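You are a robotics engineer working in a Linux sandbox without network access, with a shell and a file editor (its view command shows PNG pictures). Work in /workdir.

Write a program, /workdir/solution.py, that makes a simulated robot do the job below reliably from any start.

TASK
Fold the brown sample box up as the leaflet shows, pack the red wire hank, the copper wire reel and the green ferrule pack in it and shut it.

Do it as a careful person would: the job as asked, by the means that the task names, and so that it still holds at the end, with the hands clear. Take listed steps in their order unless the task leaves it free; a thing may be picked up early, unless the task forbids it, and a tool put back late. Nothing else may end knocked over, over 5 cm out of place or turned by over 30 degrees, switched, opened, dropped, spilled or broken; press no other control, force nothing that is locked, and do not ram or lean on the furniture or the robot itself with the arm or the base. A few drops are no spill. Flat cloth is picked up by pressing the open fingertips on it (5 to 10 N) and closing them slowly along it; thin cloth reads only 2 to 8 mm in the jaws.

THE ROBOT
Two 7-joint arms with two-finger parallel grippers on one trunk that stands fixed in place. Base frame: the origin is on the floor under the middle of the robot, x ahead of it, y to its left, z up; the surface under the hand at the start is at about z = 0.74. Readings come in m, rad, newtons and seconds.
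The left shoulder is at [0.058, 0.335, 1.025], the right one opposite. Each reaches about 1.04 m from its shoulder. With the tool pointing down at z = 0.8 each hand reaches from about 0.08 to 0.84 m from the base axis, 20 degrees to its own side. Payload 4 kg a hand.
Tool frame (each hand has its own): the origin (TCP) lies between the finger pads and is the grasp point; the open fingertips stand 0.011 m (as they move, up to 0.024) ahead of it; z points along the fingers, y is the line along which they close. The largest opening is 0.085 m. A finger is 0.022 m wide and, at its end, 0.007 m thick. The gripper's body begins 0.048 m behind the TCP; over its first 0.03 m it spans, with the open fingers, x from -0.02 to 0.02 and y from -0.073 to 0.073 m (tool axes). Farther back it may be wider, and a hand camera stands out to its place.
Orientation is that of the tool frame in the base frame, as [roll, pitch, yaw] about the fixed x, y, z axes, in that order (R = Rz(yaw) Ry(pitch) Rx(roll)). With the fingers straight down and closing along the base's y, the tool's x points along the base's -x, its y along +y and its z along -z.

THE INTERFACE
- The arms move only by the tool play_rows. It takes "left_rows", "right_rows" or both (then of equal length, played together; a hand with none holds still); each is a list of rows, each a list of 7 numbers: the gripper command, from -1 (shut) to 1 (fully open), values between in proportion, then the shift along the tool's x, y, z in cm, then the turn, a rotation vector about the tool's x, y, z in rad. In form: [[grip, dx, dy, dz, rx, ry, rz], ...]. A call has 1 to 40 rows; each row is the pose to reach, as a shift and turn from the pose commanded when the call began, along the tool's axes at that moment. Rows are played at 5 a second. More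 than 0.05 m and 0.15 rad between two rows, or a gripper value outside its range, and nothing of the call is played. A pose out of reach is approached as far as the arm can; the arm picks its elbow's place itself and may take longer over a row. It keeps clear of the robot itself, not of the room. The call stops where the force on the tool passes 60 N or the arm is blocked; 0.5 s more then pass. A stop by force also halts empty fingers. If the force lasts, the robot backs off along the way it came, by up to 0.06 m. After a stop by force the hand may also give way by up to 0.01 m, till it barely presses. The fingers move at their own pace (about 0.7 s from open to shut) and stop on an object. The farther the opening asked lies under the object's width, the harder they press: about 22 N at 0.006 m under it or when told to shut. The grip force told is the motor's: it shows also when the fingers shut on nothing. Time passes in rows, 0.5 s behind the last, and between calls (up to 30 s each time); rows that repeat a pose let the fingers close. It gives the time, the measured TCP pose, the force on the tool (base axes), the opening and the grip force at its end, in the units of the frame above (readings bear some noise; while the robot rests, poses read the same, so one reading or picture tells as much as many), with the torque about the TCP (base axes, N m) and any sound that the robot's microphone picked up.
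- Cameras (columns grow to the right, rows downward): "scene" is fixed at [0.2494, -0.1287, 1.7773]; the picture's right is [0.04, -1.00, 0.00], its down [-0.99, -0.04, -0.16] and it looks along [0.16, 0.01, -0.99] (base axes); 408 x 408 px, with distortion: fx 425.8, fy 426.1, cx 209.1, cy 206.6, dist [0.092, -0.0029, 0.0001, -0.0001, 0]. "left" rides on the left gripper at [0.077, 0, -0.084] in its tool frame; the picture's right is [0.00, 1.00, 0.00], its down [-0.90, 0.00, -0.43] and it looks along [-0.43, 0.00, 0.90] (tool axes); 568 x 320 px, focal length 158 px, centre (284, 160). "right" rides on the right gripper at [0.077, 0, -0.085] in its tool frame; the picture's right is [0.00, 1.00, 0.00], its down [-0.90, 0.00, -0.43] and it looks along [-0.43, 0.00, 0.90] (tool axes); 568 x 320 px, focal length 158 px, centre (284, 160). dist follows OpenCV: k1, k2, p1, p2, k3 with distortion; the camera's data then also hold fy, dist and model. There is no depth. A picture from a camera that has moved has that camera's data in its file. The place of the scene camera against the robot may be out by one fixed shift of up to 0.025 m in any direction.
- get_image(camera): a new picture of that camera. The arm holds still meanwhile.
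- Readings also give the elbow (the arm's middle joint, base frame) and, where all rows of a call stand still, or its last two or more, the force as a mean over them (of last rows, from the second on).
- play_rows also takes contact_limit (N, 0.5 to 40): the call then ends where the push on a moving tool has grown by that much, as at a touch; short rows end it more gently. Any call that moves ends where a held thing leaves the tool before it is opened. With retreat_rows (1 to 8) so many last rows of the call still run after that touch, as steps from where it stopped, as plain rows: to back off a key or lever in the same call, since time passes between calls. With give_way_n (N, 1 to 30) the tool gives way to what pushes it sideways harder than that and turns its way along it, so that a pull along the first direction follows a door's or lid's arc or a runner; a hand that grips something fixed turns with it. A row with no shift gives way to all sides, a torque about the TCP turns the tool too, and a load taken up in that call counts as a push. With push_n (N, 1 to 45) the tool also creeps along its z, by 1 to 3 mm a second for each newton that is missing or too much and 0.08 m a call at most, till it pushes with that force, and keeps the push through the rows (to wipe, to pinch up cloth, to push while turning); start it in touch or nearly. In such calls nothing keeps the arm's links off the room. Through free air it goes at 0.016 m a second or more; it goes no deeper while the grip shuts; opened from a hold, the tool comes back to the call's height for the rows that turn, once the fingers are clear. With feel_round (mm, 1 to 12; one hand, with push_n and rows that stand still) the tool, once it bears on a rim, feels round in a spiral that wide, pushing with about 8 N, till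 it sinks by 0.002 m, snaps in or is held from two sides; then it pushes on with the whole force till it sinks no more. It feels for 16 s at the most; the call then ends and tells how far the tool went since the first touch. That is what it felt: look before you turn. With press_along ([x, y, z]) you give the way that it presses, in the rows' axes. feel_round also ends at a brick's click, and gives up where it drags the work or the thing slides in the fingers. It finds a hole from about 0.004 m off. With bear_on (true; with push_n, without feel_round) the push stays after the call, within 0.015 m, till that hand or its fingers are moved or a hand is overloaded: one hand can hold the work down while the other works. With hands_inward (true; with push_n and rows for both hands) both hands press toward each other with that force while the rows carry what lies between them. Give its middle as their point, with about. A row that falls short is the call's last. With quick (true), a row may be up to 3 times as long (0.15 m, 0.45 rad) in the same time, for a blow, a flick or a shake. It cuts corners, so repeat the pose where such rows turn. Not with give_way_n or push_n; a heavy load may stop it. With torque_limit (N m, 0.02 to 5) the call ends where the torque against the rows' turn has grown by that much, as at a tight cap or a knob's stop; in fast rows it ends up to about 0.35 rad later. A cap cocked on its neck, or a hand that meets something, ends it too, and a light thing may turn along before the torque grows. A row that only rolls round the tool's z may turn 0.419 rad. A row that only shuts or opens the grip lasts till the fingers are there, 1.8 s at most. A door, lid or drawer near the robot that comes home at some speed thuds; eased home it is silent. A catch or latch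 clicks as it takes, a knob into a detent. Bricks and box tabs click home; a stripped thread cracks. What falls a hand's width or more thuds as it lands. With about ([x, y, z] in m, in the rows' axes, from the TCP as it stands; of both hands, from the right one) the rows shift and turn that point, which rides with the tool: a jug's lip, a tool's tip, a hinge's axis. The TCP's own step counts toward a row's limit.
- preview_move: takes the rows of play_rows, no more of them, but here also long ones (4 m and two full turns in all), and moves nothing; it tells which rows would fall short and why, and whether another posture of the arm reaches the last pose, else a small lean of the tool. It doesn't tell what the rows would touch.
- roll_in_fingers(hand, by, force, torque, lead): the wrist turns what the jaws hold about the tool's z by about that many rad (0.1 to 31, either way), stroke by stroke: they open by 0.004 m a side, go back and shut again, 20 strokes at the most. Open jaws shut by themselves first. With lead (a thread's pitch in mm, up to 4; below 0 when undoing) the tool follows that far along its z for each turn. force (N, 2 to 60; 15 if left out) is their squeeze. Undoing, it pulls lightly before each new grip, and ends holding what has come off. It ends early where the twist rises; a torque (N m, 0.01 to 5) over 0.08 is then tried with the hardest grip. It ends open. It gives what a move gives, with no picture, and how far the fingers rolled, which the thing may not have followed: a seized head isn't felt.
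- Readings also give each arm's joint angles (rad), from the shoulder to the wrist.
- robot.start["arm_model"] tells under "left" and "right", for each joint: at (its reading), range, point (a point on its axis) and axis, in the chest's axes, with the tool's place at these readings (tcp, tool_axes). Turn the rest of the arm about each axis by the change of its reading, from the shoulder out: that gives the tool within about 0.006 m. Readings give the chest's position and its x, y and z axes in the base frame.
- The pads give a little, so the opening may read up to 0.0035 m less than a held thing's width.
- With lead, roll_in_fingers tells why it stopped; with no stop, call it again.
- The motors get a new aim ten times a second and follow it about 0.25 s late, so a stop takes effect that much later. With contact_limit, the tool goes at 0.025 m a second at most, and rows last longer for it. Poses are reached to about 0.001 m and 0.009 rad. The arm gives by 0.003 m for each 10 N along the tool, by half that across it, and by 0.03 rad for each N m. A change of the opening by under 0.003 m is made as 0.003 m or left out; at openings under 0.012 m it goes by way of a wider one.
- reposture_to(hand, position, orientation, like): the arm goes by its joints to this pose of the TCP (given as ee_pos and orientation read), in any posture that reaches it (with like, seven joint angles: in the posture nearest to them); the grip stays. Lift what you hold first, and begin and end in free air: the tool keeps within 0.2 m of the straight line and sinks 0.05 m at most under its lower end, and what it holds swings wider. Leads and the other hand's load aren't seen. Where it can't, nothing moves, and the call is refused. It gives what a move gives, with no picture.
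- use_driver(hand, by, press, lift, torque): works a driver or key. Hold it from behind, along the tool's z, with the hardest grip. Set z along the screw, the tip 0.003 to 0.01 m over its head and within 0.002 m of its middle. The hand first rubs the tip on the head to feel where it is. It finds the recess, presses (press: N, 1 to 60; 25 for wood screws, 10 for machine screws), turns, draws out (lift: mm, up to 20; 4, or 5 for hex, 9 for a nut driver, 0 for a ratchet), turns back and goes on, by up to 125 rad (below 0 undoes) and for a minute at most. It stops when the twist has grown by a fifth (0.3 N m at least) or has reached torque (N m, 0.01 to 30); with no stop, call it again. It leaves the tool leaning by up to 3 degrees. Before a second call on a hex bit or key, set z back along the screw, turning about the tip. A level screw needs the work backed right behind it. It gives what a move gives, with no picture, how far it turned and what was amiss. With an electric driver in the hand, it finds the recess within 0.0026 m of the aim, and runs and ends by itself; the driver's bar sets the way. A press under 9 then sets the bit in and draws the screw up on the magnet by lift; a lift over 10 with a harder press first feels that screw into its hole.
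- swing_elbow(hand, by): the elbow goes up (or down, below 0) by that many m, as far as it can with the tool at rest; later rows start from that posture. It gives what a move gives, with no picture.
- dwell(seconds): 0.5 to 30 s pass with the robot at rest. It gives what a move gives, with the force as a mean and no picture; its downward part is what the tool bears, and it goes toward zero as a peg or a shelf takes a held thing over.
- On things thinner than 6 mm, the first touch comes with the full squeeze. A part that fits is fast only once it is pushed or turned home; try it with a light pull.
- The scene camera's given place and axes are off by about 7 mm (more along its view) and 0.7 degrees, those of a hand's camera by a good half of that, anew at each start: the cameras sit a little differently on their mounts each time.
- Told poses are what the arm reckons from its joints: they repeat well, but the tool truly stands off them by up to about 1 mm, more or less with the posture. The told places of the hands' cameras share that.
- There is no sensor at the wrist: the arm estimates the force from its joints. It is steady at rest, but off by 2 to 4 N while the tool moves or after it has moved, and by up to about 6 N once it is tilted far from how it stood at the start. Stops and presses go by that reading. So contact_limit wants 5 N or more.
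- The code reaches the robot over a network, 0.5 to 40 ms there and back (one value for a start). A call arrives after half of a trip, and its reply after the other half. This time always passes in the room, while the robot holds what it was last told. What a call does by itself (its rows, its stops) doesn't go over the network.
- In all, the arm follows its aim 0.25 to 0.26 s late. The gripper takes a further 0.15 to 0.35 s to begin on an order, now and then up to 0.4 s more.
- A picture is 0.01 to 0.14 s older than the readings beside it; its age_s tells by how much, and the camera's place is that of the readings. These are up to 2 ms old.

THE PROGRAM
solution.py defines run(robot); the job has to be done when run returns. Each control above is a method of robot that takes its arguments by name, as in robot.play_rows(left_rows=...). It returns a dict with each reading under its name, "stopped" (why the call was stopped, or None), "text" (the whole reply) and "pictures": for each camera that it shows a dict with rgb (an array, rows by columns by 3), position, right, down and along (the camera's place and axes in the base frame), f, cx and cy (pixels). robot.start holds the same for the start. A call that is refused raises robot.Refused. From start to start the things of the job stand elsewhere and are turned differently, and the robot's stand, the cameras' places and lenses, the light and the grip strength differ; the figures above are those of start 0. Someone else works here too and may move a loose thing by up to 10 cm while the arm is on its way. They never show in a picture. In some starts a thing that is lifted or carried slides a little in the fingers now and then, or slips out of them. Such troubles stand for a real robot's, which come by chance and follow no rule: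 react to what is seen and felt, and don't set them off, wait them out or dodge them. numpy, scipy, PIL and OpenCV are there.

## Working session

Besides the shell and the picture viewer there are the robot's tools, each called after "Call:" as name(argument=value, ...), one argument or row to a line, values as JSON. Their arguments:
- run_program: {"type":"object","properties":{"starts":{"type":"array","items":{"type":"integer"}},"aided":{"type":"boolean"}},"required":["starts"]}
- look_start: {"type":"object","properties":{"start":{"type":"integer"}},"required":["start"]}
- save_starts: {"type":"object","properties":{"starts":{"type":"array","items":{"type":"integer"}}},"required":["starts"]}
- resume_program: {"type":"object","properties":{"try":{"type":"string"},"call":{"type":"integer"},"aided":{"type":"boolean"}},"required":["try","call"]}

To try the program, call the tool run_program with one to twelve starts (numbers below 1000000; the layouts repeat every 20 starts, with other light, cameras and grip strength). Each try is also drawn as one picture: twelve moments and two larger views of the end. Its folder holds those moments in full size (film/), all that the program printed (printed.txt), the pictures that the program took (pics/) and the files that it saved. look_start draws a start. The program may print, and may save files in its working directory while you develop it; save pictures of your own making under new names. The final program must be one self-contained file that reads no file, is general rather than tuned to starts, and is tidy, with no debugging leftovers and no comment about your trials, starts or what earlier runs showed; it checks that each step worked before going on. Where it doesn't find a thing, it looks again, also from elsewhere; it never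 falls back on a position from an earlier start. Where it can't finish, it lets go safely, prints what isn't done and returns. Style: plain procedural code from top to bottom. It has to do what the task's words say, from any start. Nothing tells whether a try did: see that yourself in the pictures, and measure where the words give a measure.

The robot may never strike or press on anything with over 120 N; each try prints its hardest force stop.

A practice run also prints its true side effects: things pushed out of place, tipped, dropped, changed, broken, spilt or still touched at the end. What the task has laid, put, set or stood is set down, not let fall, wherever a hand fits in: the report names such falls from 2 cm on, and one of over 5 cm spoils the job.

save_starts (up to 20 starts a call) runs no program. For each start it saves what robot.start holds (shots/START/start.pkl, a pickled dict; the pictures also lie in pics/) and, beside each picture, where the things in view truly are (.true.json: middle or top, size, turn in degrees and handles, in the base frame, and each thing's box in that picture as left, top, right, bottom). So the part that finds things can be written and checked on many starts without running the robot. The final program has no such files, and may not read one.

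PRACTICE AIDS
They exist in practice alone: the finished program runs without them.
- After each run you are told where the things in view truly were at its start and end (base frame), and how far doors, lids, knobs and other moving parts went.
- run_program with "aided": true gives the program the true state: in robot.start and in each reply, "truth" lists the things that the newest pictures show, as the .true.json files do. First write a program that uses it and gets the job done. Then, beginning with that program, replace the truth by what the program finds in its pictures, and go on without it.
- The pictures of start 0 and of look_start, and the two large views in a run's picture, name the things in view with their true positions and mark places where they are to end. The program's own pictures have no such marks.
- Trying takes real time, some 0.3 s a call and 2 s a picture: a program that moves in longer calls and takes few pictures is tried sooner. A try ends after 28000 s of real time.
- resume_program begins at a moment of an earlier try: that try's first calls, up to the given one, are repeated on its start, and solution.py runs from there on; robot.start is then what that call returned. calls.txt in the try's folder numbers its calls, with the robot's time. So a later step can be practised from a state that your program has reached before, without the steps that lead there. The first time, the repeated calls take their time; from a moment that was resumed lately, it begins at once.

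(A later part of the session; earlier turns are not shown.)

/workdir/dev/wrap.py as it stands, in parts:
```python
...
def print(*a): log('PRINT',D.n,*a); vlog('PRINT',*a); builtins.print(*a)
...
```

```bash
cd /workdir && cat src/c_see.py src/d_carry.py
```

```text
# ---------------------------------------------------------------- pictures

def take_picture(hand):
    """A hand's picture, with measures of how far each pixel is card (warm) or table (blue)."""
    call("get_image", camera=hand)
    picture = dict(S.reply["pictures"][hand], hand=hand)
    red, _, blue = np.moveaxis(picture["rgb"].astype("f4"), 2, 0)
    picture["contrast"] = red - blue
    picture["warmth"] = (red - blue) / (red + blue + 20)
    picture["card"] = np.clip(picture["warmth"] / 0.15, -1, 1)
    return picture


def pictures_from(poses):
    move_both(poses, roughly=True)
    for hand in poses:
        if np.linalg.norm(measured(hand)[0] - S.aim[hand][0]) > 2.5:
            adopt_pose(hand)
    return [take_picture(hand) for hand in poses]


def camera(picture):
    """The place and axes of a picture's camera, corrected for how it sits on its mount."""
    axes = np.array([picture["right"], picture["down"], picture["along"]]).T
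    mount = S.mount[picture["hand"]]
    return 1000 * np.array(picture["position"]) + axes @ mount[:3], axes @ rotation(np.radians(mount[3:]))


def project(picture, points):
    eye, axes = camera(picture)
    seen = (points - eye) @ axes
    return seen[..., :2] / np.maximum(seen[..., 2:], 10) * picture["f"] + [picture["cx"] - 0.5, picture["cy"] - 0.5]


def sample(image, pixels):
    pixels = pixels.astype("f4")
    return cv2.remap(image, pixels[..., 0], pixels[..., 1], cv2.INTER_LINEAR, borderValue=0)


def from_above(picture, image, height=0.0, xs=MAP_X, ys=MAP_Y):
    """An image as a map of a level plane, with rows along x and columns along y."""
    x, y = np.meshgrid(xs, ys, indexing="ij")
    return sample(image, project(picture, np.dstack([x, y, np.full_like(x, TABLE + height)])))


def to_cells(points):
    return (points[..., 1::-1] - [MAP_Y[0], MAP_X[0]]) / CELL


def disc(radius):
    size = 2 * int(round(radius)) + 1
    return cv2.getStructuringElement(cv2.MORPH_ELLIPSE, (size, size))


def distance_from(x, y):
    return np.hypot(MAP_X[:, None] - x, MAP_Y[None, :] - y)


# ---------------------------------------------------------------- finding the box

def search_box(pictures, yaws, within):
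    """Find the box coarsely, by laying its silhouette over maps of the pictures."""
    maps = [from_above(picture, picture["card"]) for picture in pictures]
    allowed = distance_from(S.box["x"], S.box["y"]) <= within
    found = []
    for yaw in yaws:
        box, score = dict(S.box, yaw=yaw), 0
        for picture, seen in zip(pictures, maps):
            eye = camera(picture)[0]

            def on_table(points):
                foot = eye + (points - eye) * (TABLE - eye[2]) / np.minimum(points[:, 2:] - eye[2], -10)
                return (foot[:, 1::-1] - [box["y"], box["x"]]) / CELL + 110

            inside = silhouette(box, on_table, (221, 221))
            ring = cv2.dilate(inside, disc(25 / CELL)) - inside
            pattern = inside / inside.sum() - ring / ring.sum()
            score = score + cv2.filter2D(seen, -1, pattern, borderType=cv2.BORDER_CONSTANT)
        i, j = np.unravel_index(np.argmax(np.where(allowed, score, -np.inf)), score.shape)
        found.append((score[i, j], MAP_X[i], MAP_Y[j], yaw))
    S.box.update(zip(("x", "y", "yaw"), max(found)[1:]))


def search_angles(pictures, choices, expected_box):
    """Take the hinge angles, out of the choices, at which the box covers most card and least table."""
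    expected = np.array([expected_box.get(hinge, 0) for hinge in choices], float)

    def score(angles):
        box = {**S.box, **dict(zip(choices, angles))}
        covered = sum(p["card"][silhouette(box, lambda points: project(p, points), p["card"].shape) > 0].sum()
                      for p in pictures)
        return covered - np.abs(angles - expected).sum()

    S.box.update(zip(choices, max([expected, *itertools.product(*choices.values())], key=score)))


def match_outline(picture, reach):
    """Pair points of the box's outline with edges between card and table, up to reach pixels away."""
    panel, points, along = RIM
    pixels = project(picture, folded(S.box, panel, points))
    tangent = project(picture, folded(S.box, panel, points + along)) - pixels
    length = np.linalg.norm(tangent, axis=1)
    normal = tangent[:, ::-1] * [1, -1] / (length[:, None] + 1e-9)
    rows, columns = picture["card"].shape
    mask = 255 * silhouette(S.box, lambda p: 3 * project(picture, p) + 1, (3 * rows, 3 * columns))

    def covered(offset):
        return sample(mask, 3 * (pixels + normal * offset)[None] + 1)[0] > 127

    ahead, behind = covered(0.6), covered(-0.6)
    normal[ahead] *= -1
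    keep = (ahead != behind) & ~covered(3) & (length > 0.1)
    keep &= (pixels > 3).all(axis=1) & (pixels < [columns - 4, rows - 4]).all(axis=1)
    if not keep.any():
        return None
    panel, points, pixels, normal = panel[keep], points[keep], pixels[keep], normal[keep]
    offsets = np.arange(-reach - 2, reach + 2.1, 0.5)
    lines = pixels[:, None] + normal[:, None] * offsets[:, None]
    warmth, contrast = sample(picture["warmth"], lines), sample(picture["contrast"], lines)
    edge = (contrast[:, 4:-5] > 0) & (contrast[:, 5:-4] <= 0) & (warmth[:, :-9] > 0.1) & (warmth[:, 9:] < -0.25)
    hit = edge.any(axis=1)
    i, j = np.arange(len(hit)), np.argmin(np.where(edge, np.abs(offsets[4:-5]), 99), axis=1) + 4
    offset = offsets[j] + 0.5 * contrast[i, j] / np.maximum(contrast[i, j] - contrast[i, j + 1], 1e-6)
    missed = ~hit & ((warmth < -0.25).all(axis=1) | (warmth > 0.15).all(axis=1))
    return SimpleNamespace(picture=picture, panel=panel[hit], points=points[hit], normal=normal[hit],
                           pixels=(pixels + normal * offset[:, None])[hit], missed=missed.sum())


def fit_box(pictures, reaches, hinges=(), calibrate=False):
    """Fit the box's place, with some hinges or the cameras' mounts, to its outline. Tell the share that fits."""
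    keys = ["x", "y", "yaw"] + [name for name in PANELS if name in S.box and name in hinges]
    start = np.array([S.box[key] for key in keys], float)
    values = np.r_[start, S.mount[LEFT], S.mount[RIGHT], S.edge_bias] if calibrate else start

    def misfit(values, matches):
        S.box.update(zip(keys, values))
        if calibrate:
            S.mount, S.edge_bias = {LEFT: values[-13:-7], RIGHT: values[-7:-1]}, values[-1]
        errors = [((project(m.picture, folded(S.box, m.panel, m.points)) - m.pixels) * m.normal).sum(axis=1)
                  for m in matches]
        pull = np.r_[np.full(3, 0.01), np.full(len(keys) - 3, 0.1)] * (values[:len(keys)] - start)
        return np.r_[np.concatenate(errors) - S.edge_bias, pull, 0.05 * values[len(keys):]]

    for reach in reaches:
        matches = [m for m in (match_outline(picture, reach) for picture in pictures) if m]
        hits = sum(len(m.panel) for m in matches)
        if hits < 40:
            return 0.0
        values = least_squares(misfit, values, args=(matches,), loss="soft_l1", f_scale=max(0.4, reach / 6),
                               max_nfev=12).x
        close = (np.abs(misfit(values, matches)[:hits]) < 1.2).sum()
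    return close / (hits + sum(m.missed for m in matches))


def look_at_box(hinges=()):
    """Look at the box from both ends and bring its place and its hinge angles up to date.

    hinges: groups of hinges that may have changed, each with the angles to try.
    """
    height = 290 if raised("back") else 190
    rise(height - 60)
    expected = dict(S.box)
    for higher, aside in ((0, 0), (70, 0), (40, -60), (40, 60)):
        S.box = dict(expected)
        pictures = pictures_from({LEFT: at((aside, -100, height + higher), tool(FRONT, 0, FRONT), OPEN),
                                  RIGHT: at((aside, 200, height + higher), tool(BACK, 0, BACK), OPEN)})
        for searches in (0, 2):
            S.box = dict(expected)
            for _ in range(searches):
                search_box(pictures, expected["yaw"] + np.arange(-45, 46, 3), within=180)
            for reaches in ((10, 6, 3), (6, 3, 2)):
                for choices in hinges:
                    search_angles(pictures, choices, expected)
                share = fit_box(pictures, reaches, OUTER_HINGES.union(*hinges))
            if share > 0.8:
                note_things(pictures)
                return pictures
    S.box = expected
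    raise Trouble("the box is not to be made out")


# ---------------------------------------------------------------- finding the table and the things

def overview():
    """Pictures of the whole working part of the table."""
    rise(230)
    pictures = []
    for x, lean in ((480, 0), (450, 24)):
        axes = tool(FAR, lean, (1, 0))
        pictures += pictures_from({hand: (np.array([x, y, TABLE + 320]), axes, OPEN)
                                   for hand, y in ((LEFT, 170), (RIGHT, -250))})
    return pictures


def footprint(box):
    return silhouette(box, to_cells, (len(MAP_X), len(MAP_Y)))


def map_table(pictures):
    """Map the table's top, and on it the room that is bare or holds only the things of the job."""
    blue = sum(from_above(p, (p["warmth"] < -0.25).astype("f4")) for p in pictures)
    other = sum(from_above(p, ((p["warmth"] > -0.25) & (p["rgb"].max(axis=2) > 90)).astype("f4")) for p in pictures)
    bare = cv2.morphologyEx((blue > other).astype("u1"), cv2.MORPH_CLOSE, disc(1))
    labels, count = ndimage.label(cv2.morphologyEx(bare, cv2.MORPH_OPEN, disc(24 / CELL)))
    large = np.flatnonzero(np.bincount(labels.ravel())[1:] * CELL ** 2 > 200 ** 2) + 1
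    if not len(large):
        raise Trouble("the table is not to be made out")
    top = np.zeros_like(bare)
    cv2.fillConvexPoly(top, cv2.convexHull(cv2.findNonZero(np.isin(labels, large).astype("u1"))), 1)
    taken = (top & ~bare & ~cv2.dilate(footprint(S.box), disc(12 / CELL)) & 1).astype("u1")
    labels, count = ndimage.label(cv2.morphologyEx(taken, cv2.MORPH_OPEN, disc(2)))
    large = np.flatnonzero(np.bincount(labels.ravel())[1:] * CELL ** 2 > 130 ** 2) + 1
    S.room = (top > 0) & ~np.isin(labels, large)


def find_block(name, rgb, usable, grain):
    """The middle, as (row, column), and the direction of the hank or the pack on a map."""
    red, green, blue = np.moveaxis(rgb, 2, 0)
    if name == HANK:
        colour = (red - np.maximum(green, blue)) / (red + green + 20) > 0.28
    else:
        colour = (green - np.maximum(red, blue)) / (green + np.maximum(red, blue) + 20) > 0.06
    colour = cv2.morphologyEx((colour & usable).astype("u1"), cv2.MORPH_OPEN, disc(2 / grain))
    labels, count = ndimage.label(cv2.dilate(colour, disc((22 if name == HANK else 8) / grain)))
    if not count:
        return None
    largest = np.argmax(np.bincount(labels[colour > 0]))
    cells = np.argwhere((labels == largest) & (colour > 0))
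    middle, sides, yaw = cv2.minAreaRect(cells.astype("f4"))
    length, breadth = SIZE[name][:2]
    if not (0.85 * length < grain * max(sides) < length + 28 and 15 < grain * min(sides) < breadth + 28):
        return None
    return middle, yaw if sides[0] > sides[1] else yaw + 90


def find_reel(rgb, usable, grain):
    """The middle of the reel's pale round top on a map."""
    pale = np.minimum(rgb[..., 0], rgb[..., 1])

    def around(radius, angle):
        shift = np.array([[1, 0, radius * cos(angle) / grain], [0, 1, radius * sin(angle) / grain]])
        return cv2.warpAffine(pale, shift, pale.shape[::-1])

    rim, beyond = (np.array([around(radius, angle) for angle in range(0, 360, 30)]) for radius in (22, 31))
    score = np.where(usable & (rim.min(axis=0) > 110), np.sort(rim - beyond, axis=0)[1], 0)
    if score.max() < 30:
        return None
    labels, _ = ndimage.label(score > 0.6 * score.max())
    return ndimage.center_of_mass(score, labels, labels.flat[np.argmax(score)]), 0.0


def find_thing(name, picture, near=None):
    """A thing's (x, y, yaw) from one picture, or None. With near, it is sought finely about that place."""
    if near is None:
        grain, xs, ys = 2.0, np.arange(MAP_X[0], MAP_X[-1], 2.0), np.arange(MAP_Y[0], MAP_Y[-1], 2.0)
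    else:
        grain, xs, ys = 1.0, near[0] + np.arange(-170.0, 170), near[1] + np.arange(-170.0, 170)
    height = SIZE[name][2] * (1 if name == REEL else 0.6)
    rgb = from_above(picture, picture["rgb"].astype("f4"), height, xs, ys)
    usable = sample(S.room.astype("f4"), to_cells(np.dstack(np.meshgrid(xs, ys, indexing="ij")))) > 0
    found = find_reel(rgb, usable, grain) if name == REEL else find_block(name, rgb, usable, grain)
    return found and (xs[0] + grain * found[0][0], ys[0] + grain * found[0][1], found[1])


def note_things(pictures):
    """Note where the pictures show the things, trusting the steepest view most. Tell which were seen."""
    seen = set()
    for name in SIZE:
        views = []
        for picture in pictures:
            place = find_thing(name, picture)
            if place:
                eye = camera(picture)[0]
                views.append((np.hypot(*(eye[:2] - place[:2])) / (eye[2] - TABLE), place))
        if views and min(views)[0] < 1.3:
            S.things[name] = min(views)[1]
            seen.add(name)
    return seen


def survey():
    """Find the blank, calibrate both hand cameras on it, and map the table."""
    S.box, S.things = {"x": 450.0, "y": 0.0, "yaw": 180.0}, {}
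    S.mount, S.edge_bias = {hand: np.zeros(6) for hand in HANDS}, 0.0
    wide = overview()
    search_box(wide, np.arange(0, 360, 4), within=600)
    if fit_box(wide, (16, 10, 6)) == 0:
        raise Trouble("the blank is not to be seen")
    x, y, _ = from_box((0, 60, 0))
    near = []
    for yaw in (90, -90):
        near += pictures_from({hand: over_table(np.clip(x, 400, 540), y + side * 160, 190, side * yaw, OPEN)
                               for hand, side in ((LEFT, 1), (RIGHT, -1))})
    if fit_box(wide + near, (16, 10, 6, 3, 2, 2), calibrate=True) < 0.8:
        raise Trouble("the pictures of the blank do not agree")
    map_table(wide + near)
    note_things(wide + near)


def seek_thing(name):
    """Search the table for a thing, from several places."""
    if name in note_things(overview()):
        return
    for x, y in ((400, 330), (620, 330), (620, 60), (380, 60)):
        poses = {LEFT: over_table(x, y, 290, 0, OPEN), RIGHT: over_table(x, y - 500, 290, 0, OPEN)}
        if name in note_things(pictures_from(poses)):
            return
    raise Trouble(f"the {name} is not to be seen")


# ---------------------------------------------------------------- carrying the things

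def hand_for(*places):
    """The hand that reaches all these places most easily; the left one where it can."""
    def strain(hand):
        distances = [np.hypot(*np.subtract(place[:2], SHOULDER[hand])) for place in places]
        return max(270 - min(distances), max(distances) - 740, 0)

    return min(HANDS, key=strain)


def clear_height():
    """The height at which fingertips, or a thing held between them, pass over the box's walls."""
    return 72 if raised(("side", 1)) else 34


def make_way_for(hand):
    """Send the other hand up and to its own side."""
    other, side = (RIGHT, -1) if hand == LEFT else (LEFT, 1)
    rise(290 if raised("back") else 150)
    move(other, over_table(400, side * 420, 290, 0, OPEN), roughly=True)


def obstacles(name):
    """Points on the edges of the box and of the other things, with their heights over the table."""
    points = [folded(S.box, *RIM[:2]) - TABLE * UP]
    ring = np.array([(cos(angle), sin(angle), 0) for angle in range(0, 360, 6)])
    for other, (x, y, yaw) in S.things.items():
        if other != name:
            outline = ring if other == REEL else ring / np.abs(ring).max(axis=1, keepdims=True)
            points.append((outline * SIZE[other] / 2) @ about(UP, -yaw) + (x, y, SIZE[other][2]))
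    points = np.vstack(points)
    return points[points[:, 2] > 10]


def finger_room(points, x, y, yaw, opening):
    """How far upright fingers, with their tips at height zero, stay from these points."""
    along, across, height = ((points - (x, y, 0)) @ about(UP, yaw)).T
    room = np.maximum(np.abs(along) - np.interp(height, (20, 56), (11, 18)),
                      np.abs(across) - opening / 2 - np.minimum(6 + 0.5 * height, 29))
    return room[height > 0].min(initial=99)


def best_grasp(name, hand, place, points):
    """The room round the fingers, up to 6 mm, and the yaw and opening that give it."""
    x, y, yaw = place
    yaws = sorted(range(-75, 91, 15), key=abs) if name == REEL else [yaw]
    grasps = itertools.product((SIZE[name][1] + 20, SIZE[name][1] + 11), wrap(np.array(yaws), MIDDLE_YAW[hand], 180))
    return max(((min(finger_room(points, x, y, yaw, opening), 6), yaw, opening) for opening, yaw in grasps),
               key=lambda grasp: grasp[0])


def free_place(name, hand, points):
    """The nearest place, in a straight way from a thing, where the fingers fit round it; or None."""
    *start, yaw = S.things[name]

    def gap(place):
        return np.hypot(*(points[:, :2] - place).T).min()

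    for distance, angle in itertools.product(range(10, 91, 10), range(0, 360, 15)):
        way = np.linspace(start, np.add(start, (distance * cos(angle), distance * sin(angle))), 8)
        passable = min(map(gap, way)) > min(gap(start) - 1, RADIUS[name])
        on_table = distance_from(*way[-1])[~S.room].min() > RADIUS[name]
        if passable and on_table and best_grasp(name, hand, (*way[-1], yaw), points)[0] == 6:
            return tuple(way[-1])
    return None


def drag(name, hand, points, x, y):
    """Draw a thing to a place under the shut fingertips."""
    *start, turned = S.things[name]
    above = points - SIZE[name][2] * UP
    yaw = max(MIDDLE_YAW[hand] + np.array(sorted(range(-75, 91, 15), key=abs)),
              key=lambda yaw: min(finger_room(above, *start, yaw, 0), finger_room(above, x, y, yaw, 0), 8))
    move(hand, [over_table(*start, height, yaw, 0) for height in (115, clear_height())])
    if not move(hand, over_table(*start, 10, yaw, 0), step=5, touch=7):
        raise Trouble(f"the {name} is not under the fingers")
    height = tip(hand)[2] - 2
    move(hand, [over_table(*place, height, yaw, 0) for place in (start, start, (x, y))], step=6)
    S.things[name] = (x, y, turned)
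    lift(hand, 100)


def close_look(name, hand):
    """Note a thing's place from a picture taken straight above it."""
    for _ in range(4):
        x, y, yaw = S.things[name]
        yaw = 0 if name == REEL else wrap(yaw, MIDDLE_YAW[hand], 180)
        pose = over_table(x - CAMERA_OUT * cos(yaw), y - CAMERA_OUT * sin(yaw), 115, yaw, OPEN)
        place = find_thing(name, pictures_from({hand: pose})[0], near=(x, y))
        if place is None:
            del S.things[name]
            raise Trouble(f"the {name} is not where it was")
        S.things[name] = place
        if np.hypot(place[0] - x, place[1] - y) < 20:
            return
    raise Trouble(f"the place of the {name} stays unclear")


def pick_up(name, hand, yaw, opening):
    """Grip a thing, and tell the height of what it lies on."""
    (x, y, _), breadth = S.things[name], SIZE[name][1]
    floor = CARD if np.abs(to_box((x, y, 0))[:2]).max() < 82 else 0
    move(hand, [over_table(x, y, height, yaw, opening) for height in (100, clear_height())])
    if move(hand, over_table(x, y, floor + 4, yaw, opening), step=5, touch=9) and tip(hand)[2] > floor + 9:
        raise Trouble(f"a finger came down on something beside the {name}")
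    position, axes, _ = over_table(x, y, floor + 3, yaw, breadth)
    move(hand, [(position, axes, 0)] * 4)
    del S.things[name]
    if not 12 < width(hand) < breadth + 8:
        raise Trouble(f"the {name} is not in the fingers")
    return floor


def carry(name, x, y, yaw=None):
    """Pick a thing up and set it down at a place; without a yaw it stays turned as it is.

    A thing that leaves no room for the fingers is only drawn free.
    """
    if name not in S.things:
        seek_thing(name)
    hand = hand_for(S.things[name], (x, y))
    make_way_for(hand)
    close_look(name, hand)
    points = obstacles(name)
    room, *grasp = best_grasp(name, hand, S.things[name], points)
    if room < 0:
        drag(name, hand, points, *(free_place(name, hand, points) or (x, y)))
        return
    floor = pick_up(name, hand, *grasp)
    start, axes, held = measured(hand)
    old_yaw = lean_and_yaw(hand, axes)[1]
    yaw = old_yaw if yaw is None else wrap(yaw, MIDDLE_YAW[hand], 180)

    def holding(place, height, turned):
        return (*over_table(*place, 3 + height, turned, held)[:2], 0)

    def go(path, **options):
        move(hand, path, **options)
        if width(hand) < held - 8:
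            raise Trouble(f"the {name} slipped out of the fingers")

    route = np.linspace(start[:2], (x, y), 21)
    by_box = [ndimage.map_coordinates(distance_to(footprint(S.box)), to_cells(place)[::-1, None], order=1)[0]
              < RADIUS[name] + 25 for place in route]
    heights = np.where(ndimage.binary_dilation(by_box), clear_height(), 34)
    go([holding(start[:2], floor + 8, old_yaw), holding(start[:2], heights[0], old_yaw)], step=12)
    go([holding(place, height, turned) for place, height, turned
        in zip(route, heights, np.linspace(old_yaw, yaw, len(route)))], step=20)
    go(holding((x, y), -4, yaw), step=4, touch=7)
    position, axes, _ = measured(hand)
    S.things[name] = (x, y, yaw)
    move(hand, [(position, axes, held + 11)] * 4)
    move(hand, [(position + UP * z, axes, held + 11) for z in (30, 110)], step=15)


# ---------------------------------------------------------------- a place to work

def distance_to(mask):
    return ndimage.distance_transform_edt(mask == 0) * CELL


def choose_workplace():
    """A place for the blank, lid to the right, that both hands reach and that has room on either side."""
    def place(x):
        return {"x": x, "y": -65 + 1.5 * max(0, 430 - x), "yaw": 180.0}

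    def merit(x):
        strip = S.room[:, (MAP_Y > place(x)["y"] - 320) & (MAP_Y < place(x)["y"] + 160)]
        blocked = MAP_X[~strip.all(axis=1)] - x
        spare = min(np.min(-blocked[blocked <= 0], initial=300) - 150, np.min(blocked[blocked > 0], initial=300) - 165)
        return min(spare, 20) - 0.1 * abs(x - 430)

    S.workplace = place(max(np.arange(360.0, 580, 4), key=merit))


def way_to_workplace():
    """The box's places on its way to the workplace."""
    turn = wrap(S.workplace["yaw"] - S.box["yaw"])
    way = np.array([S.workplace["x"] - S.box["x"], S.workplace["y"] - S.box["y"], turn])
    count = int(max(np.hypot(*way[:2]) / 10, abs(turn) / 3)) + 1
    start = np.array([S.box["x"], S.box["y"], S.box["yaw"]])
    return [dict(zip(("x", "y", "yaw"), start + way * t)) for t in np.linspace(0, 1, count + 1)]


def off_workplace():
    off = np.hypot(S.workplace["x"] - S.box["x"], S.workplace["y"] - S.box["y"])
    return off > 20 or abs(wrap(S.workplace["yaw"] - S.box["yaw"])) > 6


def clear_way():
    """Set aside any thing that lies where the box will be slid or folded."""
    way = way_to_workplace()
    finger_room = [dict(place, y=place["y"] + 25) for place in (way[0], way[-1])]
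    gap = distance_to(sum(footprint(place) for place in way + finger_room))
    for name in SIZE:
        if name not in S.things:
            continue
        x, y, _ = S.things[name]
        if gap.flat[np.argmin(distance_from(x, y))] > RADIUS[name] + 25:
            continue
        spare = np.minimum(gap - 45, distance_to(~S.room) - 25)
        for other, place in S.things.items():
            if other != name:
                spare = np.minimum(spare, distance_from(*place[:2]) - RADIUS[other] - 30)
        reach = distance_from(*SHOULDER[LEFT])
        spare = np.minimum(spare - RADIUS[name], np.minimum(reach - 300, 690 - reach))
        i, j = np.unravel_index(np.argmax(50 * np.minimum(spare, 0) - distance_from(x, y)), spare.shape)
        carry(name, MAP_X[i], MAP_Y[j])
        return True
    return False


def slide_box():
    """Slide the box toward the workplace under one fingertip of each hand."""
    turn = wrap(S.workplace["yaw"] - S.box["yaw"])
    way = way_to_workplace()
    way = way[:int(len(way) * 45 / max(abs(turn), 45)) + 1]
    line = about(UP, wrap(S.workplace["yaw"] - way[-1]["yaw"]))[:2, 1]
    spots = {LEFT: -(45 if raised("front") else 110) * line, RIGHT: 102 * line}
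    axes = {LEFT: tool(-line, 10, -line), RIGHT: tool(line, 10, line)}

    def poses(heights):
        return {hand: at((*spots[hand], height), axes[hand]) for hand, height in zip(HANDS, heights)}

    move_both(poses((clear_height() + 20,) * 2))
    approach(poses((12, 12)))
    unloaded, depths = np.array([force(hand)[2] for hand in HANDS]), np.ones(2)
    for _ in range(3):
        move_both({hand: [pose] * 2 for hand, pose in poses(depths).items()}, step=6)
        depths -= 0.4 * (12 - ([force(hand)[2] for hand in HANDS] - unloaded))
    paths = {hand: [] for hand in HANDS}
    for place in way[1:]:
        S.box.update(place)
        for hand, pose in poses(depths).items():
            paths[hand].append(pose)
    move_both(paths)
    move_both(poses((10, 10)), step=6)


def prepare():
    """Do one thing that is needed before folding can go on. Tell whether there was any."""
    if raised("back"):
        return False
    if clear_way():
        return True
    if off_workplace():
        slide_box()
        return True
    return False
```

```bash
cd /workdir && cat mk dev/wrap.py ls_ lg vb pz; ls; ls runs 2>/dev/null | tail; ls start0 start0/pics
```

```text
#!/usr/bin/env python3
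# mk [final] [stop=stage] [from=run:stage] [x=extra]
import sys,glob,pickle,zlib,base64
a=dict((x.split('=')+[1])[:2] for x in sys.argv[1:])
s=''.join(open(f).read() for f in sorted(glob.glob('/workdir/src/*.py')))
if 'final' not in a:
    R=None
    if 'from' in a:
        r,st=a['from'].split(':'); d=glob.glob('/workdir/runs/'+(r.replace('_','_start') if '_' in r else r+'*'))[0]
        n,S=pickle.load(open(f'{d}/state_{st}.pkl','rb')); R=(st,base64.b64encode(zlib.compress(pickle.dumps(S))).decode(),n); print('resume',d,'call',n)
    s+=f"\nRESUME={R!r}\nSTOP={a.get('stop')!r}\n"+open('/workdir/dev/wrap.py').read()
    if 'x' in a: s+=open(f"/workdir/dev/{a['x']}.py").read()
open('/workdir/solution.py','w').write(s); compile(s,'solution.py','exec')
# ======== dev wrapper
import pickle, time, builtins
np.set_printoptions(suppress=True, linewidth=200, precision=1)
D = SimpleNamespace(T={}, pics=[], n=0, looks=[], hard=0)
NAMES = {'front wall':'front','wall top':'top','inner wall':'inner','back wall':'back','lid':'lid','lid flap':'flap',
  'right side':('side',1),'left side':('side',-1),'right lid wing':('wing',1),'left lid wing':('wing',-1),
  'right front ear':('ear',1,-1),'left front ear':('ear',-1,-1),'right back ear':('ear',1,1),'left back ear':('ear',-1,1)}
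def nm(k): return k if isinstance(k,str) else k[0][0]+''.join('+' if x>0 else '-' for x in k[1:])
def log(*a):
    with open('log.txt','a') as f: f.write(' '.join(str(x) for x in a)+'\n')
def vlog(*a):
    with open('verbose.txt','a') as f: f.write(' '.join(str(x) for x in a)+'\n')
def print(*a): log('PRINT',D.n,*a); vlog('PRINT',*a); builtins.print(*a)
PIV={'back wall':(0,84.9),'front wall':(0,-88.2),'left side':(-81.5,-1.7),'right side':(81.5,-1.7)}
def truepose(T):
    A=[];B=[]
    if 'inside' in T: A.append((0,0)); B.append(T['inside']['top'][:2])
    if 'brown sample box' in T: A.append((0,-1.7)); B.append(T['brown sample box']['centre'][:2])
    for k,p in PIV.items():
        if k in T: A.append(p); B.append(T[k]['pivot'][:2])
    if len(A)<4: return None
    A=np.array(A,float);B=np.array(B)*1000; a0,b0=A.mean(0),B.mean(0); H=(A-a0).T@(B-b0)
    a=np.degrees(np.arctan2(H[0,1]-H[1,0],H[0,0]+H[1,1])); return np.r_[b0-about(UP,a)[:2,:2]@a0,a]
_call=call
def call(control,**kw):
    _call(control,**kw); D.n+=1; r=S.reply
    T={t['name'].replace('brown sample box ',''):t for t in r.get('truth') or []}; D.T.update(T); D.now=T
    ex=[l[:110] for l in r['text'].split('\n') if l.strip() and not l.startswith(('clock','left_','right_','chest','right joints','left joints','stops so far'))]
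    import sys
    f=sys._getframe(1); st=[]
    while f and len(st)<2:
        if f.f_code.co_name not in('approach','move','move_both','call','go','w','<lambda>','wait'): st.append(f'{f.f_code.co_name}:{f.f_lineno}')
        f=f.f_back
    hs=[h for h in HANDS if h+'_rows' in kw]
    vlog(D.n,r.get('clock'),'<'.join(st),*[f'{h[0]} {tip(h)} F{force(h)} w{width(h):.1f}' for h in hs],
         ' '.join(f"{nm(NAMES[k])}={t['now']:.0f}" for k,t in T.items() if k in NAMES and 'now' in t and abs(t['now']-getattr(D,'last',{}).get(k,0))>1.5),*ex)
    D.last={**getattr(D,'last',{}),**{k:t['now'] for k,t in T.items() if 'now' in t and abs(t['now']-getattr(D,'last',{}).get(k,0))>1.5}}
    for l in ex:
        if 'as was asked' not in l and control!='get_image': log('   TEXT',D.n,st[0],l)
_take=take_picture
def take_picture(hand):
    p=_take(hand); D.pics.append({k:v for k,v in p.items() if k not in('contrast','warmth','card')}); D.pics[-1]['truth']=D.now; D.pics[-1]['n']=D.n; return p
_fit=fit_box
def fit_box(*a,**k):
    q=_fit(*a,**k); D.q.append(round(float(q),2)); return q
def report(tag):
    t=truepose(D.T); s=f"{tag} n={D.n} q={D.q} box {np.array([S.box[k] for k in ('x','y','yaw')])}"
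    if t is not None:
        s+=f" err {np.array([S.box['x']-t[0],S.box['y']-t[1],wrap(S.box['yaw']-t[2])])} "
    tr={NAMES[k]:v['now'] for k,v in D.T.items() if k in NAMES and 'now' in v}
    old=getattr(D,'shown',{})
    for k in PANELS:
        e,t=S.box.get(k,0),tr.get(k,np.nan)
        if abs(e-old.get(k,(0,0))[0])>2.5 or abs(t-old.get(k,(0,0))[1])>2.5: s+=f' {nm(k)}={e:.0f}/{t:.0f}'; old[k]=(e,t)
    D.shown=old
    for k,p in S.things.items():
        if k in D.T:
            e=np.array(p[:2])-np.array(D.T[k]['centre'][:2])*1000
            if np.hypot(*e)>5: s+=f' {k[:3]}err{e.round()}'
    log(s+(' missing '+str([k[:3] for k in SIZE if k not in S.things]) if len(S.things)<3 else ''))
def wrapped(f,tag):
    def w(*a,**k):
        D.q=[]; before=dict(S.box); n0=len(D.pics); t0=time.process_time()
        try: return f(*a,**k)
        finally:
            D.looks.append(dict(tag=tag,before=before,after=dict(S.box),args=a,pics=(n0,len(D.pics)),T=dict(D.T),mount=S.mount,bias=S.edge_bias,room=getattr(S,'room',None)))
            report(f'{tag}({time.process_time()-t0:.0f}s)')
    return w
look_at_box=wrapped(look_at_box,'look'); survey=wrapped(survey,'survey')
_close=close_look
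def close_look(name,hand):
    _close(name,hand); p=S.things[name]; t=D.T.get(name)
    log('  close',name[:3],hand,np.array(p),t and (np.array(p[:2])-np.array(t['centre'][:2])*1000,round(wrap(p[2]-t['yaw'],0,180)))); return p
_carry=carry
def carry(name,x,y,yaw=None):
    _carry(name,x,y,yaw); t=D.T.get(name)
    log('  carried',name[:3],(round(x),round(y)),t and (np.array(t['centre'])*1000-(x,y,740),t['yaw']))
_drag=drag
def drag(name,hand,points,x,y):
    p=to_box((*S.things[name][:2],0)); _drag(name,hand,points,x,y); t=D.T.get(name)
    log('TEXT dragged',name[:3],p[:2],'to',to_box((x,y,0))[:2],t and (to_box(np.array(t['centre'])*1000),t['yaw']))
def stage(f):
    def w(*a):
        if RESUME and not getattr(D,'go',0):
            if f.__name__!=RESUME[0]: return
            D.go=1; import base64,zlib; S.__dict__.update(pickle.loads(zlib.decompress(base64.b64decode(RESUME[1])))); D.n=RESUME[2]
        if STOP==f.__name__: raise Unfinished('dev stop')
        log('=====',f.__name__,'call',D.n,'t',S.reply.get('clock')); vlog('=====',f.__name__)
        pickle.dump((D.n,{k:v for k,v in S.__dict__.items() if k not in('robot','reply')}),open(f'state_{f.__name__}.pkl','wb'))
        return f(*a)
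    return w
for k in ('get_bearings','fold_sides','fold_ears','fold_front_wall','fold_lid','fold_back_wall','pack_things','shut_box'): globals()[k]=stage(globals()[k])
_run=run
def run(robot):
    try:
        if 'clock' not in robot.start: robot.start=robot.dwell(seconds=0.5)
        _run(robot)
    finally:
        pickle.dump(dict(pics=D.pics,looks=D.looks),open('data.pkl','wb'))
        log('END',D.n,S.reply.get('clock'),{nm(NAMES[k]):t['now'] for k,t in D.T.items() if k in NAMES and 'now' in t})
        for k in SIZE:
            if k in D.T: log('   ',k[:3],to_box(np.array(D.T[k]['centre'])*1000))
#!/usr/bin/env python3
# compact view of logs: anomalies only
import sys,glob,re,os
p=sys.argv[1] if len(sys.argv)>1 else sorted(os.listdir('/workdir/runs'))[-1][:3]
for d in sorted(glob.glob('/workdir/runs/'+(p.replace('_','_start') if '_' in p else p+'*'))):
    print('##',os.path.basename(d)); st=''; cnt={}; ang={}; items=[]
    for l in open(d+'/log.txt'):
        l=re.sub(' +',' ',l.strip())
        if l.startswith('====='): st=l.split()[1]; continue
        bad=False
        if l.startswith(('look','survey')):
            cnt[st]=cnt.get(st,0)+1
            q=[float(x) for x in re.search(r'q=\[(.*?)\]',l)[1].split(',') if x] or [0]; e=re.search(r' err \[(.*?)\]',l)
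            bad=q[-1]<0.9 or (e and max(abs(float(x)) for x in e[1].split())>1.6) or 'err[' in l or 'missing' in l and st!='shut_box'
            for k,a,b in re.findall(r' ([a-z+-]+)=(-?\d+)/(-?\d+)',l):
                if k in('s+','s-','w+','w-','flap','back') or k[0]=='e' and int(b)>0: ang.setdefault(k,b)
        elif l.startswith('TEXT'): bad='heard: click, click' not in l
        elif l.startswith('PRINT'): bad='packed and shut' not in l
        elif l.startswith('END'):
            l='END '+l.split()[1]+' '+' '.join(f'{k}={float(v):.0f}' for k,v in re.findall(r"'([a-z+-]+)': (-?[\d.]+)",l) if abs(float(v)-90)>2.5); end=l
        elif re.match('(red|cop|gre) ',l): items.append(l[:3]+str([round(float(x)) for x in l[5:-1].split()]).replace(' ',''))
        elif l.startswith('carried'):
            m=re.search(r'array\(\[(.*?)\]',l); bad=m and max(abs(float(x)) for x in m[1].split(',')[:2])>5
        if bad: print('  ',st[5:],l[:200])
    print('  looks',list(cnt.values()),'first',' '.join(f'{k}{v}' for k,v in ang.items())); print('  ',end,*items)
    t=open(d+'/printed.txt').read()
    if 'Traceback' in t: print(t[t.index('Traceback'):][-700:])
#!/bin/bash
# lg [run prefix]
p=${1:-$(ls /workdir/runs | tail -1 | cut -c1-3)}
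for d in /workdir/runs/${p/_/_start}*; do echo $d; sed 's/  */ /g' $d/log.txt | cut -c1-${2:-220}; grep -A12 Traceback $d/printed.txt; done
#!/bin/bash
# vb run_start from to
awk -v a=$2 -v b=$3 '$1>=a && $1<=b' /workdir/runs/${1/_/_start}/verbose.txt | sed 's/  */ /g;s/\[ /[/g;s/ \]/]/g;s/<[a-z_]*:[0-9]*//;s/; the commanded.*//' | cut -d' ' -f1,3- | cut -c1-200 | grep -v "${4:-take_pic\|pictures_from\|rise:\|press:}"
#!/usr/bin/env python3
# pz run_start scale idx...  : crops of pictures by index into data.pkl-free pics folder (sorted, without 000)
import sys,glob,cv2,numpy as np,os
d=glob.glob('/workdir/runs/'+sys.argv[1].replace('_','_start'))[0]; sc=float(sys.argv[2])
fs=sorted(glob.glob(d+'/pics/*.png'),key=lambda f:int(os.path.basename(f).split('_')[0]))
ims=[]
for k in sys.argv[3:]:
    f=[f for f in fs if int(os.path.basename(f).split('_')[0])>=int(k)][0]
    im=cv2.resize(cv2.imread(f)[0:250,164:404],None,fx=sc,fy=sc,interpolation=cv2.INTER_CUBIC); cv2.putText(im,os.path.basename(f)[:-4],(3,14),0,0.5,(0,255,255),1); ims.append(im)
n=max(1,int(1700//ims[0].shape[1])); ims+=[ims[0]*0]*(-len(ims)%n if len(ims)>n else 0)
cv2.imwrite('/workdir/v.png',np.vstack([np.hstack(ims[i:i+n]) for i in range(0,len(ims),n)]))
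dev
ed.py
fit.py
geo.py
geo2.py
lg
ls_
m0.png
m1.png
mk
pics
pv
pz
runs
shots
solution.py
src
src_old
start0
t1.py
t2.py
t3.py
t4.py
t5.py
t6.py
tab.py
tab2.py
top.py
v.png
v2.png
vb
045_start24
045_start26
045_start28
045_start29
045_start41
046_start28
047_start29
048_start29
049_start29
050_start29
start0:
pics

start0/pics:
000_left.json
000_left.png
000_right.json
000_right.png
000_scene.json
000_scene.png
```

View /workdir/start0/pics/000_scene.png

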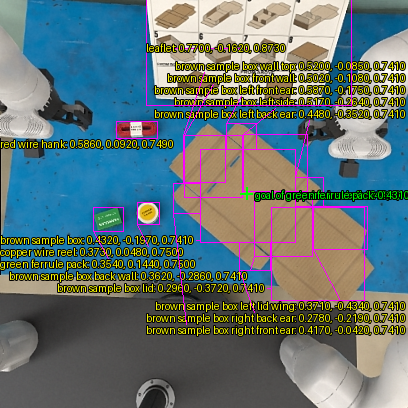

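```bash
cd /workdir && ls runs/050_start29 runs/050_start29/film; tail -30 runs/050_start29/verbose.txt | cut -c1-220; grep -n "END" runs/04[25]*/log.txt runs/050*/log.txt | cut -c1-330
```

```text
runs/050_start29:
calls.txt
data.pkl
film
film.png
log.txt
pics
printed.txt
solution.py
state_fold_lid.pkl
state_pack_things.pkl
state_shut_box.pkl
verbose.txt

runs/050_start29/film:
00_427s.png
01_451s.png
02_501s.png
03_528s.png
04_557s.png
05_588s.png
06_654s.png
07_691s.png
08_728s.png
09_767s.png
10_859s.png
11_869s.png
421 822.6 press:343<swing_lid_over:1315 l [  0.3 -75.2  62.4] F[ 1.1  2.6 18.6] w0.0 
422 823.5 press:343<swing_lid_over:1315 l [  0.4 -75.3  62.5] F[ 0.4  4.5 20.1] w0.0 
423 830.2 swing_lid_over:1316<shut_lid:1324 r [ 0.3 60.1 77.8] F[ 0.3 -1.4  2.4] w85.3 lid=48 back=90
424 831.2 swing_lid_over:1317<shut_lid:1324 r [ 0.1 58.3 74.3] F[0.5 2.8 1.8] w85.3 
425 832.6 swing_lid_over:1318<shut_lid:1324 l [  -0.  -113.1   66.2] F[0.6 1.6 3.9] w0.0 
426 834.2 shut_lid:1329<achieve:1360 l [   0.3 -113.3   37.7] F[-0.4  2.2  2.7] w0.0 
427 835.0 shut_lid:1331<achieve:1360 l [   0.4 -100.2   38. ] F[ 1.4 -1.   1.8] w0.0 lid=50
428 836.3 shut_lid:1332<achieve:1360 r [-0.3 50.9 65. ] F[-0.7  0.5  1.8] w85.3 lid=67
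429 837.7 shut_lid:1333<achieve:1360 l [   0.2 -120.8   70. ] F[1.5 1.1 1.1] w0.0 
430 840.2 shut_lid:1334<achieve:1360 l [  0.5 -85.1  61.5] F[ 1.  -0.3  0.7] w0.0 flap=100
431 841.8 shut_lid:1336<achieve:1360 r [-0.4 47.4 57.2] F[0.7 0.1 4.2] w86.4 flap=102 lid=82 back=88
432 843.8 shut_lid:1337<achieve:1360 l [  -0.1 -120.9   78.4] F[0.4 3.6 2.2] w0.0 back=90 flap=95
433 844.5 shut_lid:1339<achieve:1360 r [ 0.3 46.5 52.8] F[ 0.1 -0.6  3.6] w85.3 lid=86
434 845.4 shut_lid:1339<achieve:1360 r [ 0.3 45.8 50.9] F[-0.1  0.   2.1] w85.3 lid=89 flap=91
435 846.5 shut_lid:1343<achieve:1360 l [ -0.6 -78.9 100.9] F[-0.8  0.4 -0.4] w0.0 
436 848.5 press:337<shut_lid:1344 l [  0.2 -78.9  68. ] F[0.5 1.2 2.1] w0.0 
437 849.6 press:340<shut_lid:1344 l [  0.2 -78.6  55.7] F[0.3 0.4 4.1] w0.0 lid=91 flap=89
438 850.5 press:343<shut_lid:1344 l [  0.2 -78.6  55.7] F[ 0.8 -0.1  6.7] w0.0 
439 851.4 press:343<shut_lid:1344 l [  0.2 -78.7  55.5] F[ 2.3 -0.1 12. ] w0.0 
440 852.4 press:343<shut_lid:1344 l [  0.1 -78.7  55.5] F[ 1.1  0.6 11.8] w0.0 
441 853.3 press:343<shut_lid:1344 l [  0.2 -78.6  55.4] F[ 0.6  0.5 15.2] w0.0 
442 858.8 shut_lid:1345<achieve:1360 
443 860.3 lift:349<shut_lid:1346 r [  1.1  46.2 181.2] F[-1.4 -1.4  0. ] w85.3 
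444 861.6 lift:349<shut_lid:1347 l [  0.2 -78.2 156.3] F[-0.8  2.  -0.1] w0.0 back=88 e++=92
445 865.2 shut_lid:1348<achieve:1360 
446 866.2 rise:358<look_at_box:556 l [ -0.1 -78.7 230.9] F[-0.5  1.9  0.6] w0.0 r [  0.5  46.4 230.7] F[ 2.9 -0.9  0.2] w85.3 
447 869.2 pictures_from:410<look_at_box:560 l [  0.4 -99.3 290.6] F[-0.1  1.8 -0.7] w85.3 r [  0.3 200.2 290.7] F[-1.4 -1.6  1. ] w85.3 
448 None take_picture:400<take_picture:1485  taken
449 None take_picture:400<take_picture:1485  taken
PRINT The box is folded, packed and shut.
runs/042_start21/log.txt:62:END 501 None {'back': 41.3, 's-': 89.1, 'e-+': 93.4, 's+': 89.0, 'e++': 92.2, 'front': 89.5, 'lid': 32.1, 'e--': 89.6, 'w-': 94.8, 'top': 84.7, 'e+-': 89.6, 'inner': 94.5, 'w+': 92.1, 'flap': 54.1}
runs/042_start23/log.txt:44:END 401 None {'back': 87.7, 'e++': 90.2, 's+': 89.9, 'lid': 92.4, 'w+': 92.9, 'e-+': 89.9, 'inner': 90.0, 's-': 90.0, 'w-': 95.9, 'front': 89.5, 'top': 89.2, 'e+-': 89.6, 'flap': 87.4, 'e--': 89.6}
runs/042_start25/log.txt:41:END 386 None {'back': 87.7, 'lid': 92.4, 'e++': 90.0, 'e-+': 90.0, 'w+': 94.8, 'w-': 95.5, 's+': 89.9, 's-': 89.8, 'flap': 87.3, 'e+-': 89.6, 'front': 89.5, 'top': 89.3, 'inner': 90.0, 'e--': 89.6}
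runs/042_start27/log.txt:38:END 385 None {'e+-': 89.6, 'inner': 90.7, 'top': 88.5, 'front': 89.5, 's+': 89.8, 'e++': 90.0, 'back': 87.6, 'e--': 89.6, 'w+': 93.3, 'lid': 92.3, 's-': 90.1, 'flap': 87.5, 'w-': 94.8, 'e-+': 89.8}
runs/042_start34/log.txt:50:END 432 None {'e-+': 89.5, 's-': 89.9, 'w-': 94.8, 'back': 87.6, 'lid': 92.4, 'e--': 89.6, 'e++': 89.5, 'flap': 87.3, 'w+': 93.7, 'front': 89.5, 's+': 89.9, 'top': 88.4, 'inner': 90.8, 'e+-': 89.6}
runs/042_start39/log.txt:34:END 344 None {'s+': 89.9, 'e+-': 89.6, 'front': 89.5, 'top': 89.5, 'inner': 89.8, 'e++': 90.0, 'back': 87.7, 's-': 89.9, 'e--': 89.6, 'e-+': 89.7, 'w+': 93.9, 'lid': 92.4, 'flap': 87.3, 'w-': 95.3}
runs/045_start22/log.txt:39:END 425 None {'s-': 89.9, 'front': 89.5, 'e--': 89.6, 'top': 88.6, 'inner': 90.7, 's+': 89.8, 'back': 87.6, 'e+-': 89.6, 'e-+': 89.5, 'e++': 89.5, 'w-': 94.3, 'lid': 92.4, 'w+': 92.9, 'flap': 87.3}
runs/045_start24/log.txt:44:END 405 None {'s-': 89.8, 'back': 87.6, 'e-+': 89.5, 'front': 89.5, 's+': 89.9, 'e--': 89.6, 'top': 89.4, 'e++': 89.5, 'e+-': 89.6, 'inner': 89.8, 'lid': 92.4, 'w+': 94.2, 'w-': 94.1, 'flap': 87.3}
runs/045_start26/log.txt:48:END 424 None {'e-+': 89.6, 's-': 89.9, 'back': 87.6, 'w-': 95.8, 'inner': 89.2, 'lid': 92.4, 'e--': 89.6, 'top': 90.0, 'front': 89.5, 'e++': 89.8, 'w+': 94.1, 'flap': 87.3, 'e+-': 89.6, 's+': 89.9}
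runs/045_start28/log.txt:67:END 488 927.0 {'back': 34.5, 'lid': -0.9, 'e++': 91.9, 'e-+': 92.7, 'w+': 91.6, 'w-': 94.8, 'inner': 93.3, 's+': 89.9, 's-': 89.9, 'flap': 62.9, 'top': 85.9, 'e+-': 89.6, 'front': 89.5, 'e--': 89.6}
runs/045_start29/log.txt:41:END 391 None {'e-+': 90.3, 's-': 89.9, 'back': 87.7, 'w-': 94.4, 'lid': 92.4, 'e++': 90.5, 'e--': 89.6, 's+': 89.9, 'front': 89.5, 'top': 89.0, 'inner': 90.2, 'w+': 93.0, 'e+-': 89.6, 'flap': 87.4}
runs/045_start41/log.txt:44:END 406 None {'e-+': 89.7, 'back': 87.6, 's-': 89.7, 'w-': 92.4, 'lid': 92.4, 'e++': 89.8, 's+': 90.0, 'e--': 89.6, 'front': 89.5, 'w+': 91.1, 'e+-': 89.6, 'top': 89.6, 'inner': 89.7, 'flap': 87.3}
runs/050_start29/log.txt:18:END 449 None {'flap': 88.0, 'lid': 91.7, 'w-': 94.6, 'w+': 94.1, 'e++': 91.5, 's+': 89.8, 'back': 87.7, 'e-+': 91.1, 'top': 89.1, 'inner': 90.1, 's-': 89.9, 'front': 89.5, 'e--': 89.6}
```

```bash
cd /workdir && tail -19 runs/045_start29/verbose.txt | cut -c1-200; tail -19 runs/045_start41/verbose.txt | cut -c1-200; python3 -c "
import cv2,numpy as np
a=cv2.imread('runs/050_start29/film/11_869s.png'); print(a.shape)"
```

```text
374 768.6 shut_lid:1216<achieve:1250 l [   0.7 -120.5   77. ] F[-0.8  0.8  0.7] w0.0 flap=93
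375 769.3 shut_lid:1218<achieve:1250 r [ 0.2 47.  52.2] F[-0.5  1.6  0.8] w85.6 lid=86 back=90
376 770.1 shut_lid:1218<achieve:1250 r [ 0.1 45.6 50. ] F[0.  0.6 0.8] w85.3 lid=90 flap=91
377 771.3 shut_lid:1222<achieve:1250 l [  0.5 -79.5 100.2] F[-0.3  0.7 -0.1] w0.0 
378 773.1 press:336<shut_lid:1223 l [  0.6 -78.8  67.7] F[0.6 2.9 2.7] w0.0 lid=92 back=88 flap=88
379 774.2 press:339<shut_lid:1223 l [  0.6 -79.2  55.8] F[1.4 1.2 4.1] w0.0 
380 775.1 press:342<shut_lid:1223 l [  0.7 -79.1  55.7] F[0.7 1.5 7.8] w0.0 
381 776.1 press:342<shut_lid:1223 l [  0.7 -79.1  55.6] F[ 1.7  2.1 11.3] w0.0 
382 777.0 press:342<shut_lid:1223 l [  0.6 -79.2  55.6] F[ 0.7  2.3 12.8] w0.0 
383 777.9 press:342<shut_lid:1223 l [  0.6 -79.2  55.5] F[ 1.2  1.9 14.8] w0.0 e++=91
384 783.5 shut_lid:1224<achieve:1250 
385 785.1 lift:348<shut_lid:1225 r [  0.   45.1 180.5] F[-1.1  1.  -0.2] w85.3 
386 786.6 lift:348<shut_lid:1226 l [  2.  -78.8 155.7] F[ 0.8  1.  -0.2] w0.0 e-+=90
387 790.1 shut_lid:1227<achieve:1250 
388 791.2 rise:357<look_at_box:543 l [  1.6 -78.7 230.2] F[-0.5  3.   0.8] w0.0 r [  0.4  45.3 230.4] F[-1.1  1.6  1.5] w85.3 
389 794.1 pictures_from:397<look_at_box:547 l [  0.8 -99.8 289.8] F[0.1 2.  0.5] w85.3 r [ -0.4 199.8 289.9] F[ 1.3 -0.5 -1. ] w85.3 
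390 None take_picture:387<take_picture:1375  taken
391 None take_picture:387<take_picture:1375  taken
PRINT The box is folded, packed and shut.
389 777.5 shut_lid:1216<achieve:1250 l [   0.1 -120.2   77.6] F[ 2.1 -1.1 -0.2] w0.0 flap=93 e-+=90 e++=90
390 778.9 shut_lid:1218<achieve:1250 r [ 0.6 46.4 52.3] F[0.7 0.5 1.4] w85.2 lid=86 back=90
391 779.6 shut_lid:1218<achieve:1250 r [ 0.8 45.6 50.2] F[ 3.  -0.7  1.9] w85.2 lid=90 flap=90
392 780.8 shut_lid:1222<achieve:1250 l [ -0.3 -79.1 100.5] F[ 1.2 -1.5  0. ] w0.0 lid=92 back=88 flap=88
393 782.5 press:336<shut_lid:1223 l [ -0.2 -78.7  67.7] F[ 2.4  0.1 -0.1] w0.0 
394 783.7 press:339<shut_lid:1223 l [ -0.4 -78.9  56.1] F[1.3 1.5 1.1] w0.0 
395 784.6 press:342<shut_lid:1223 l [ -0.4 -78.7  55.9] F[ 3.3 -0.9  6.4] w0.0 
396 785.5 press:342<shut_lid:1223 l [ -0.5 -78.7  55.9] F[ 3.1 -0.4  8.2] w0.0 
397 786.4 press:342<shut_lid:1223 l [ -0.4 -78.4  55.8] F[ 3.4  0.1 11.7] w0.0 
398 787.3 press:342<shut_lid:1223 l [ -0.5 -78.5  55.8] F[ 2.  -0.  11.2] w0.0 
399 792.8 shut_lid:1224<achieve:1250 
400 794.3 lift:348<shut_lid:1225 r [  1.7  45.7 180.1] F[ 0.9 -0.8  1.3] w85.2 
401 795.6 lift:348<shut_lid:1226 l [ -0.7 -78.1 156.4] F[ 1.  -0.6 -0.7] w0.0 
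402 799.1 shut_lid:1227<achieve:1250 
403 800.0 rise:357<look_at_box:543 l [ -1.3 -78.6 230.6] F[ 1.3 -0.  -0.8] w0.0 r [  1.7  44.9 229.8] F[-0.  -0.8  0.5] w85.2 
404 802.9 pictures_from:397<look_at_box:547 l [ -0.9 -99.8 290.5] F[ 1.6 -0.6 -1.6] w84.8 r [  0.5 199.6 289.8] F[ 1.7 -1.6 -1. ] w85.2 
405 None take_picture:387<take_picture:1375  taken
406 None take_picture:387<take_picture:1375  taken
PRINT The box is folded, packed and shut.
(400, 640, 3)
```

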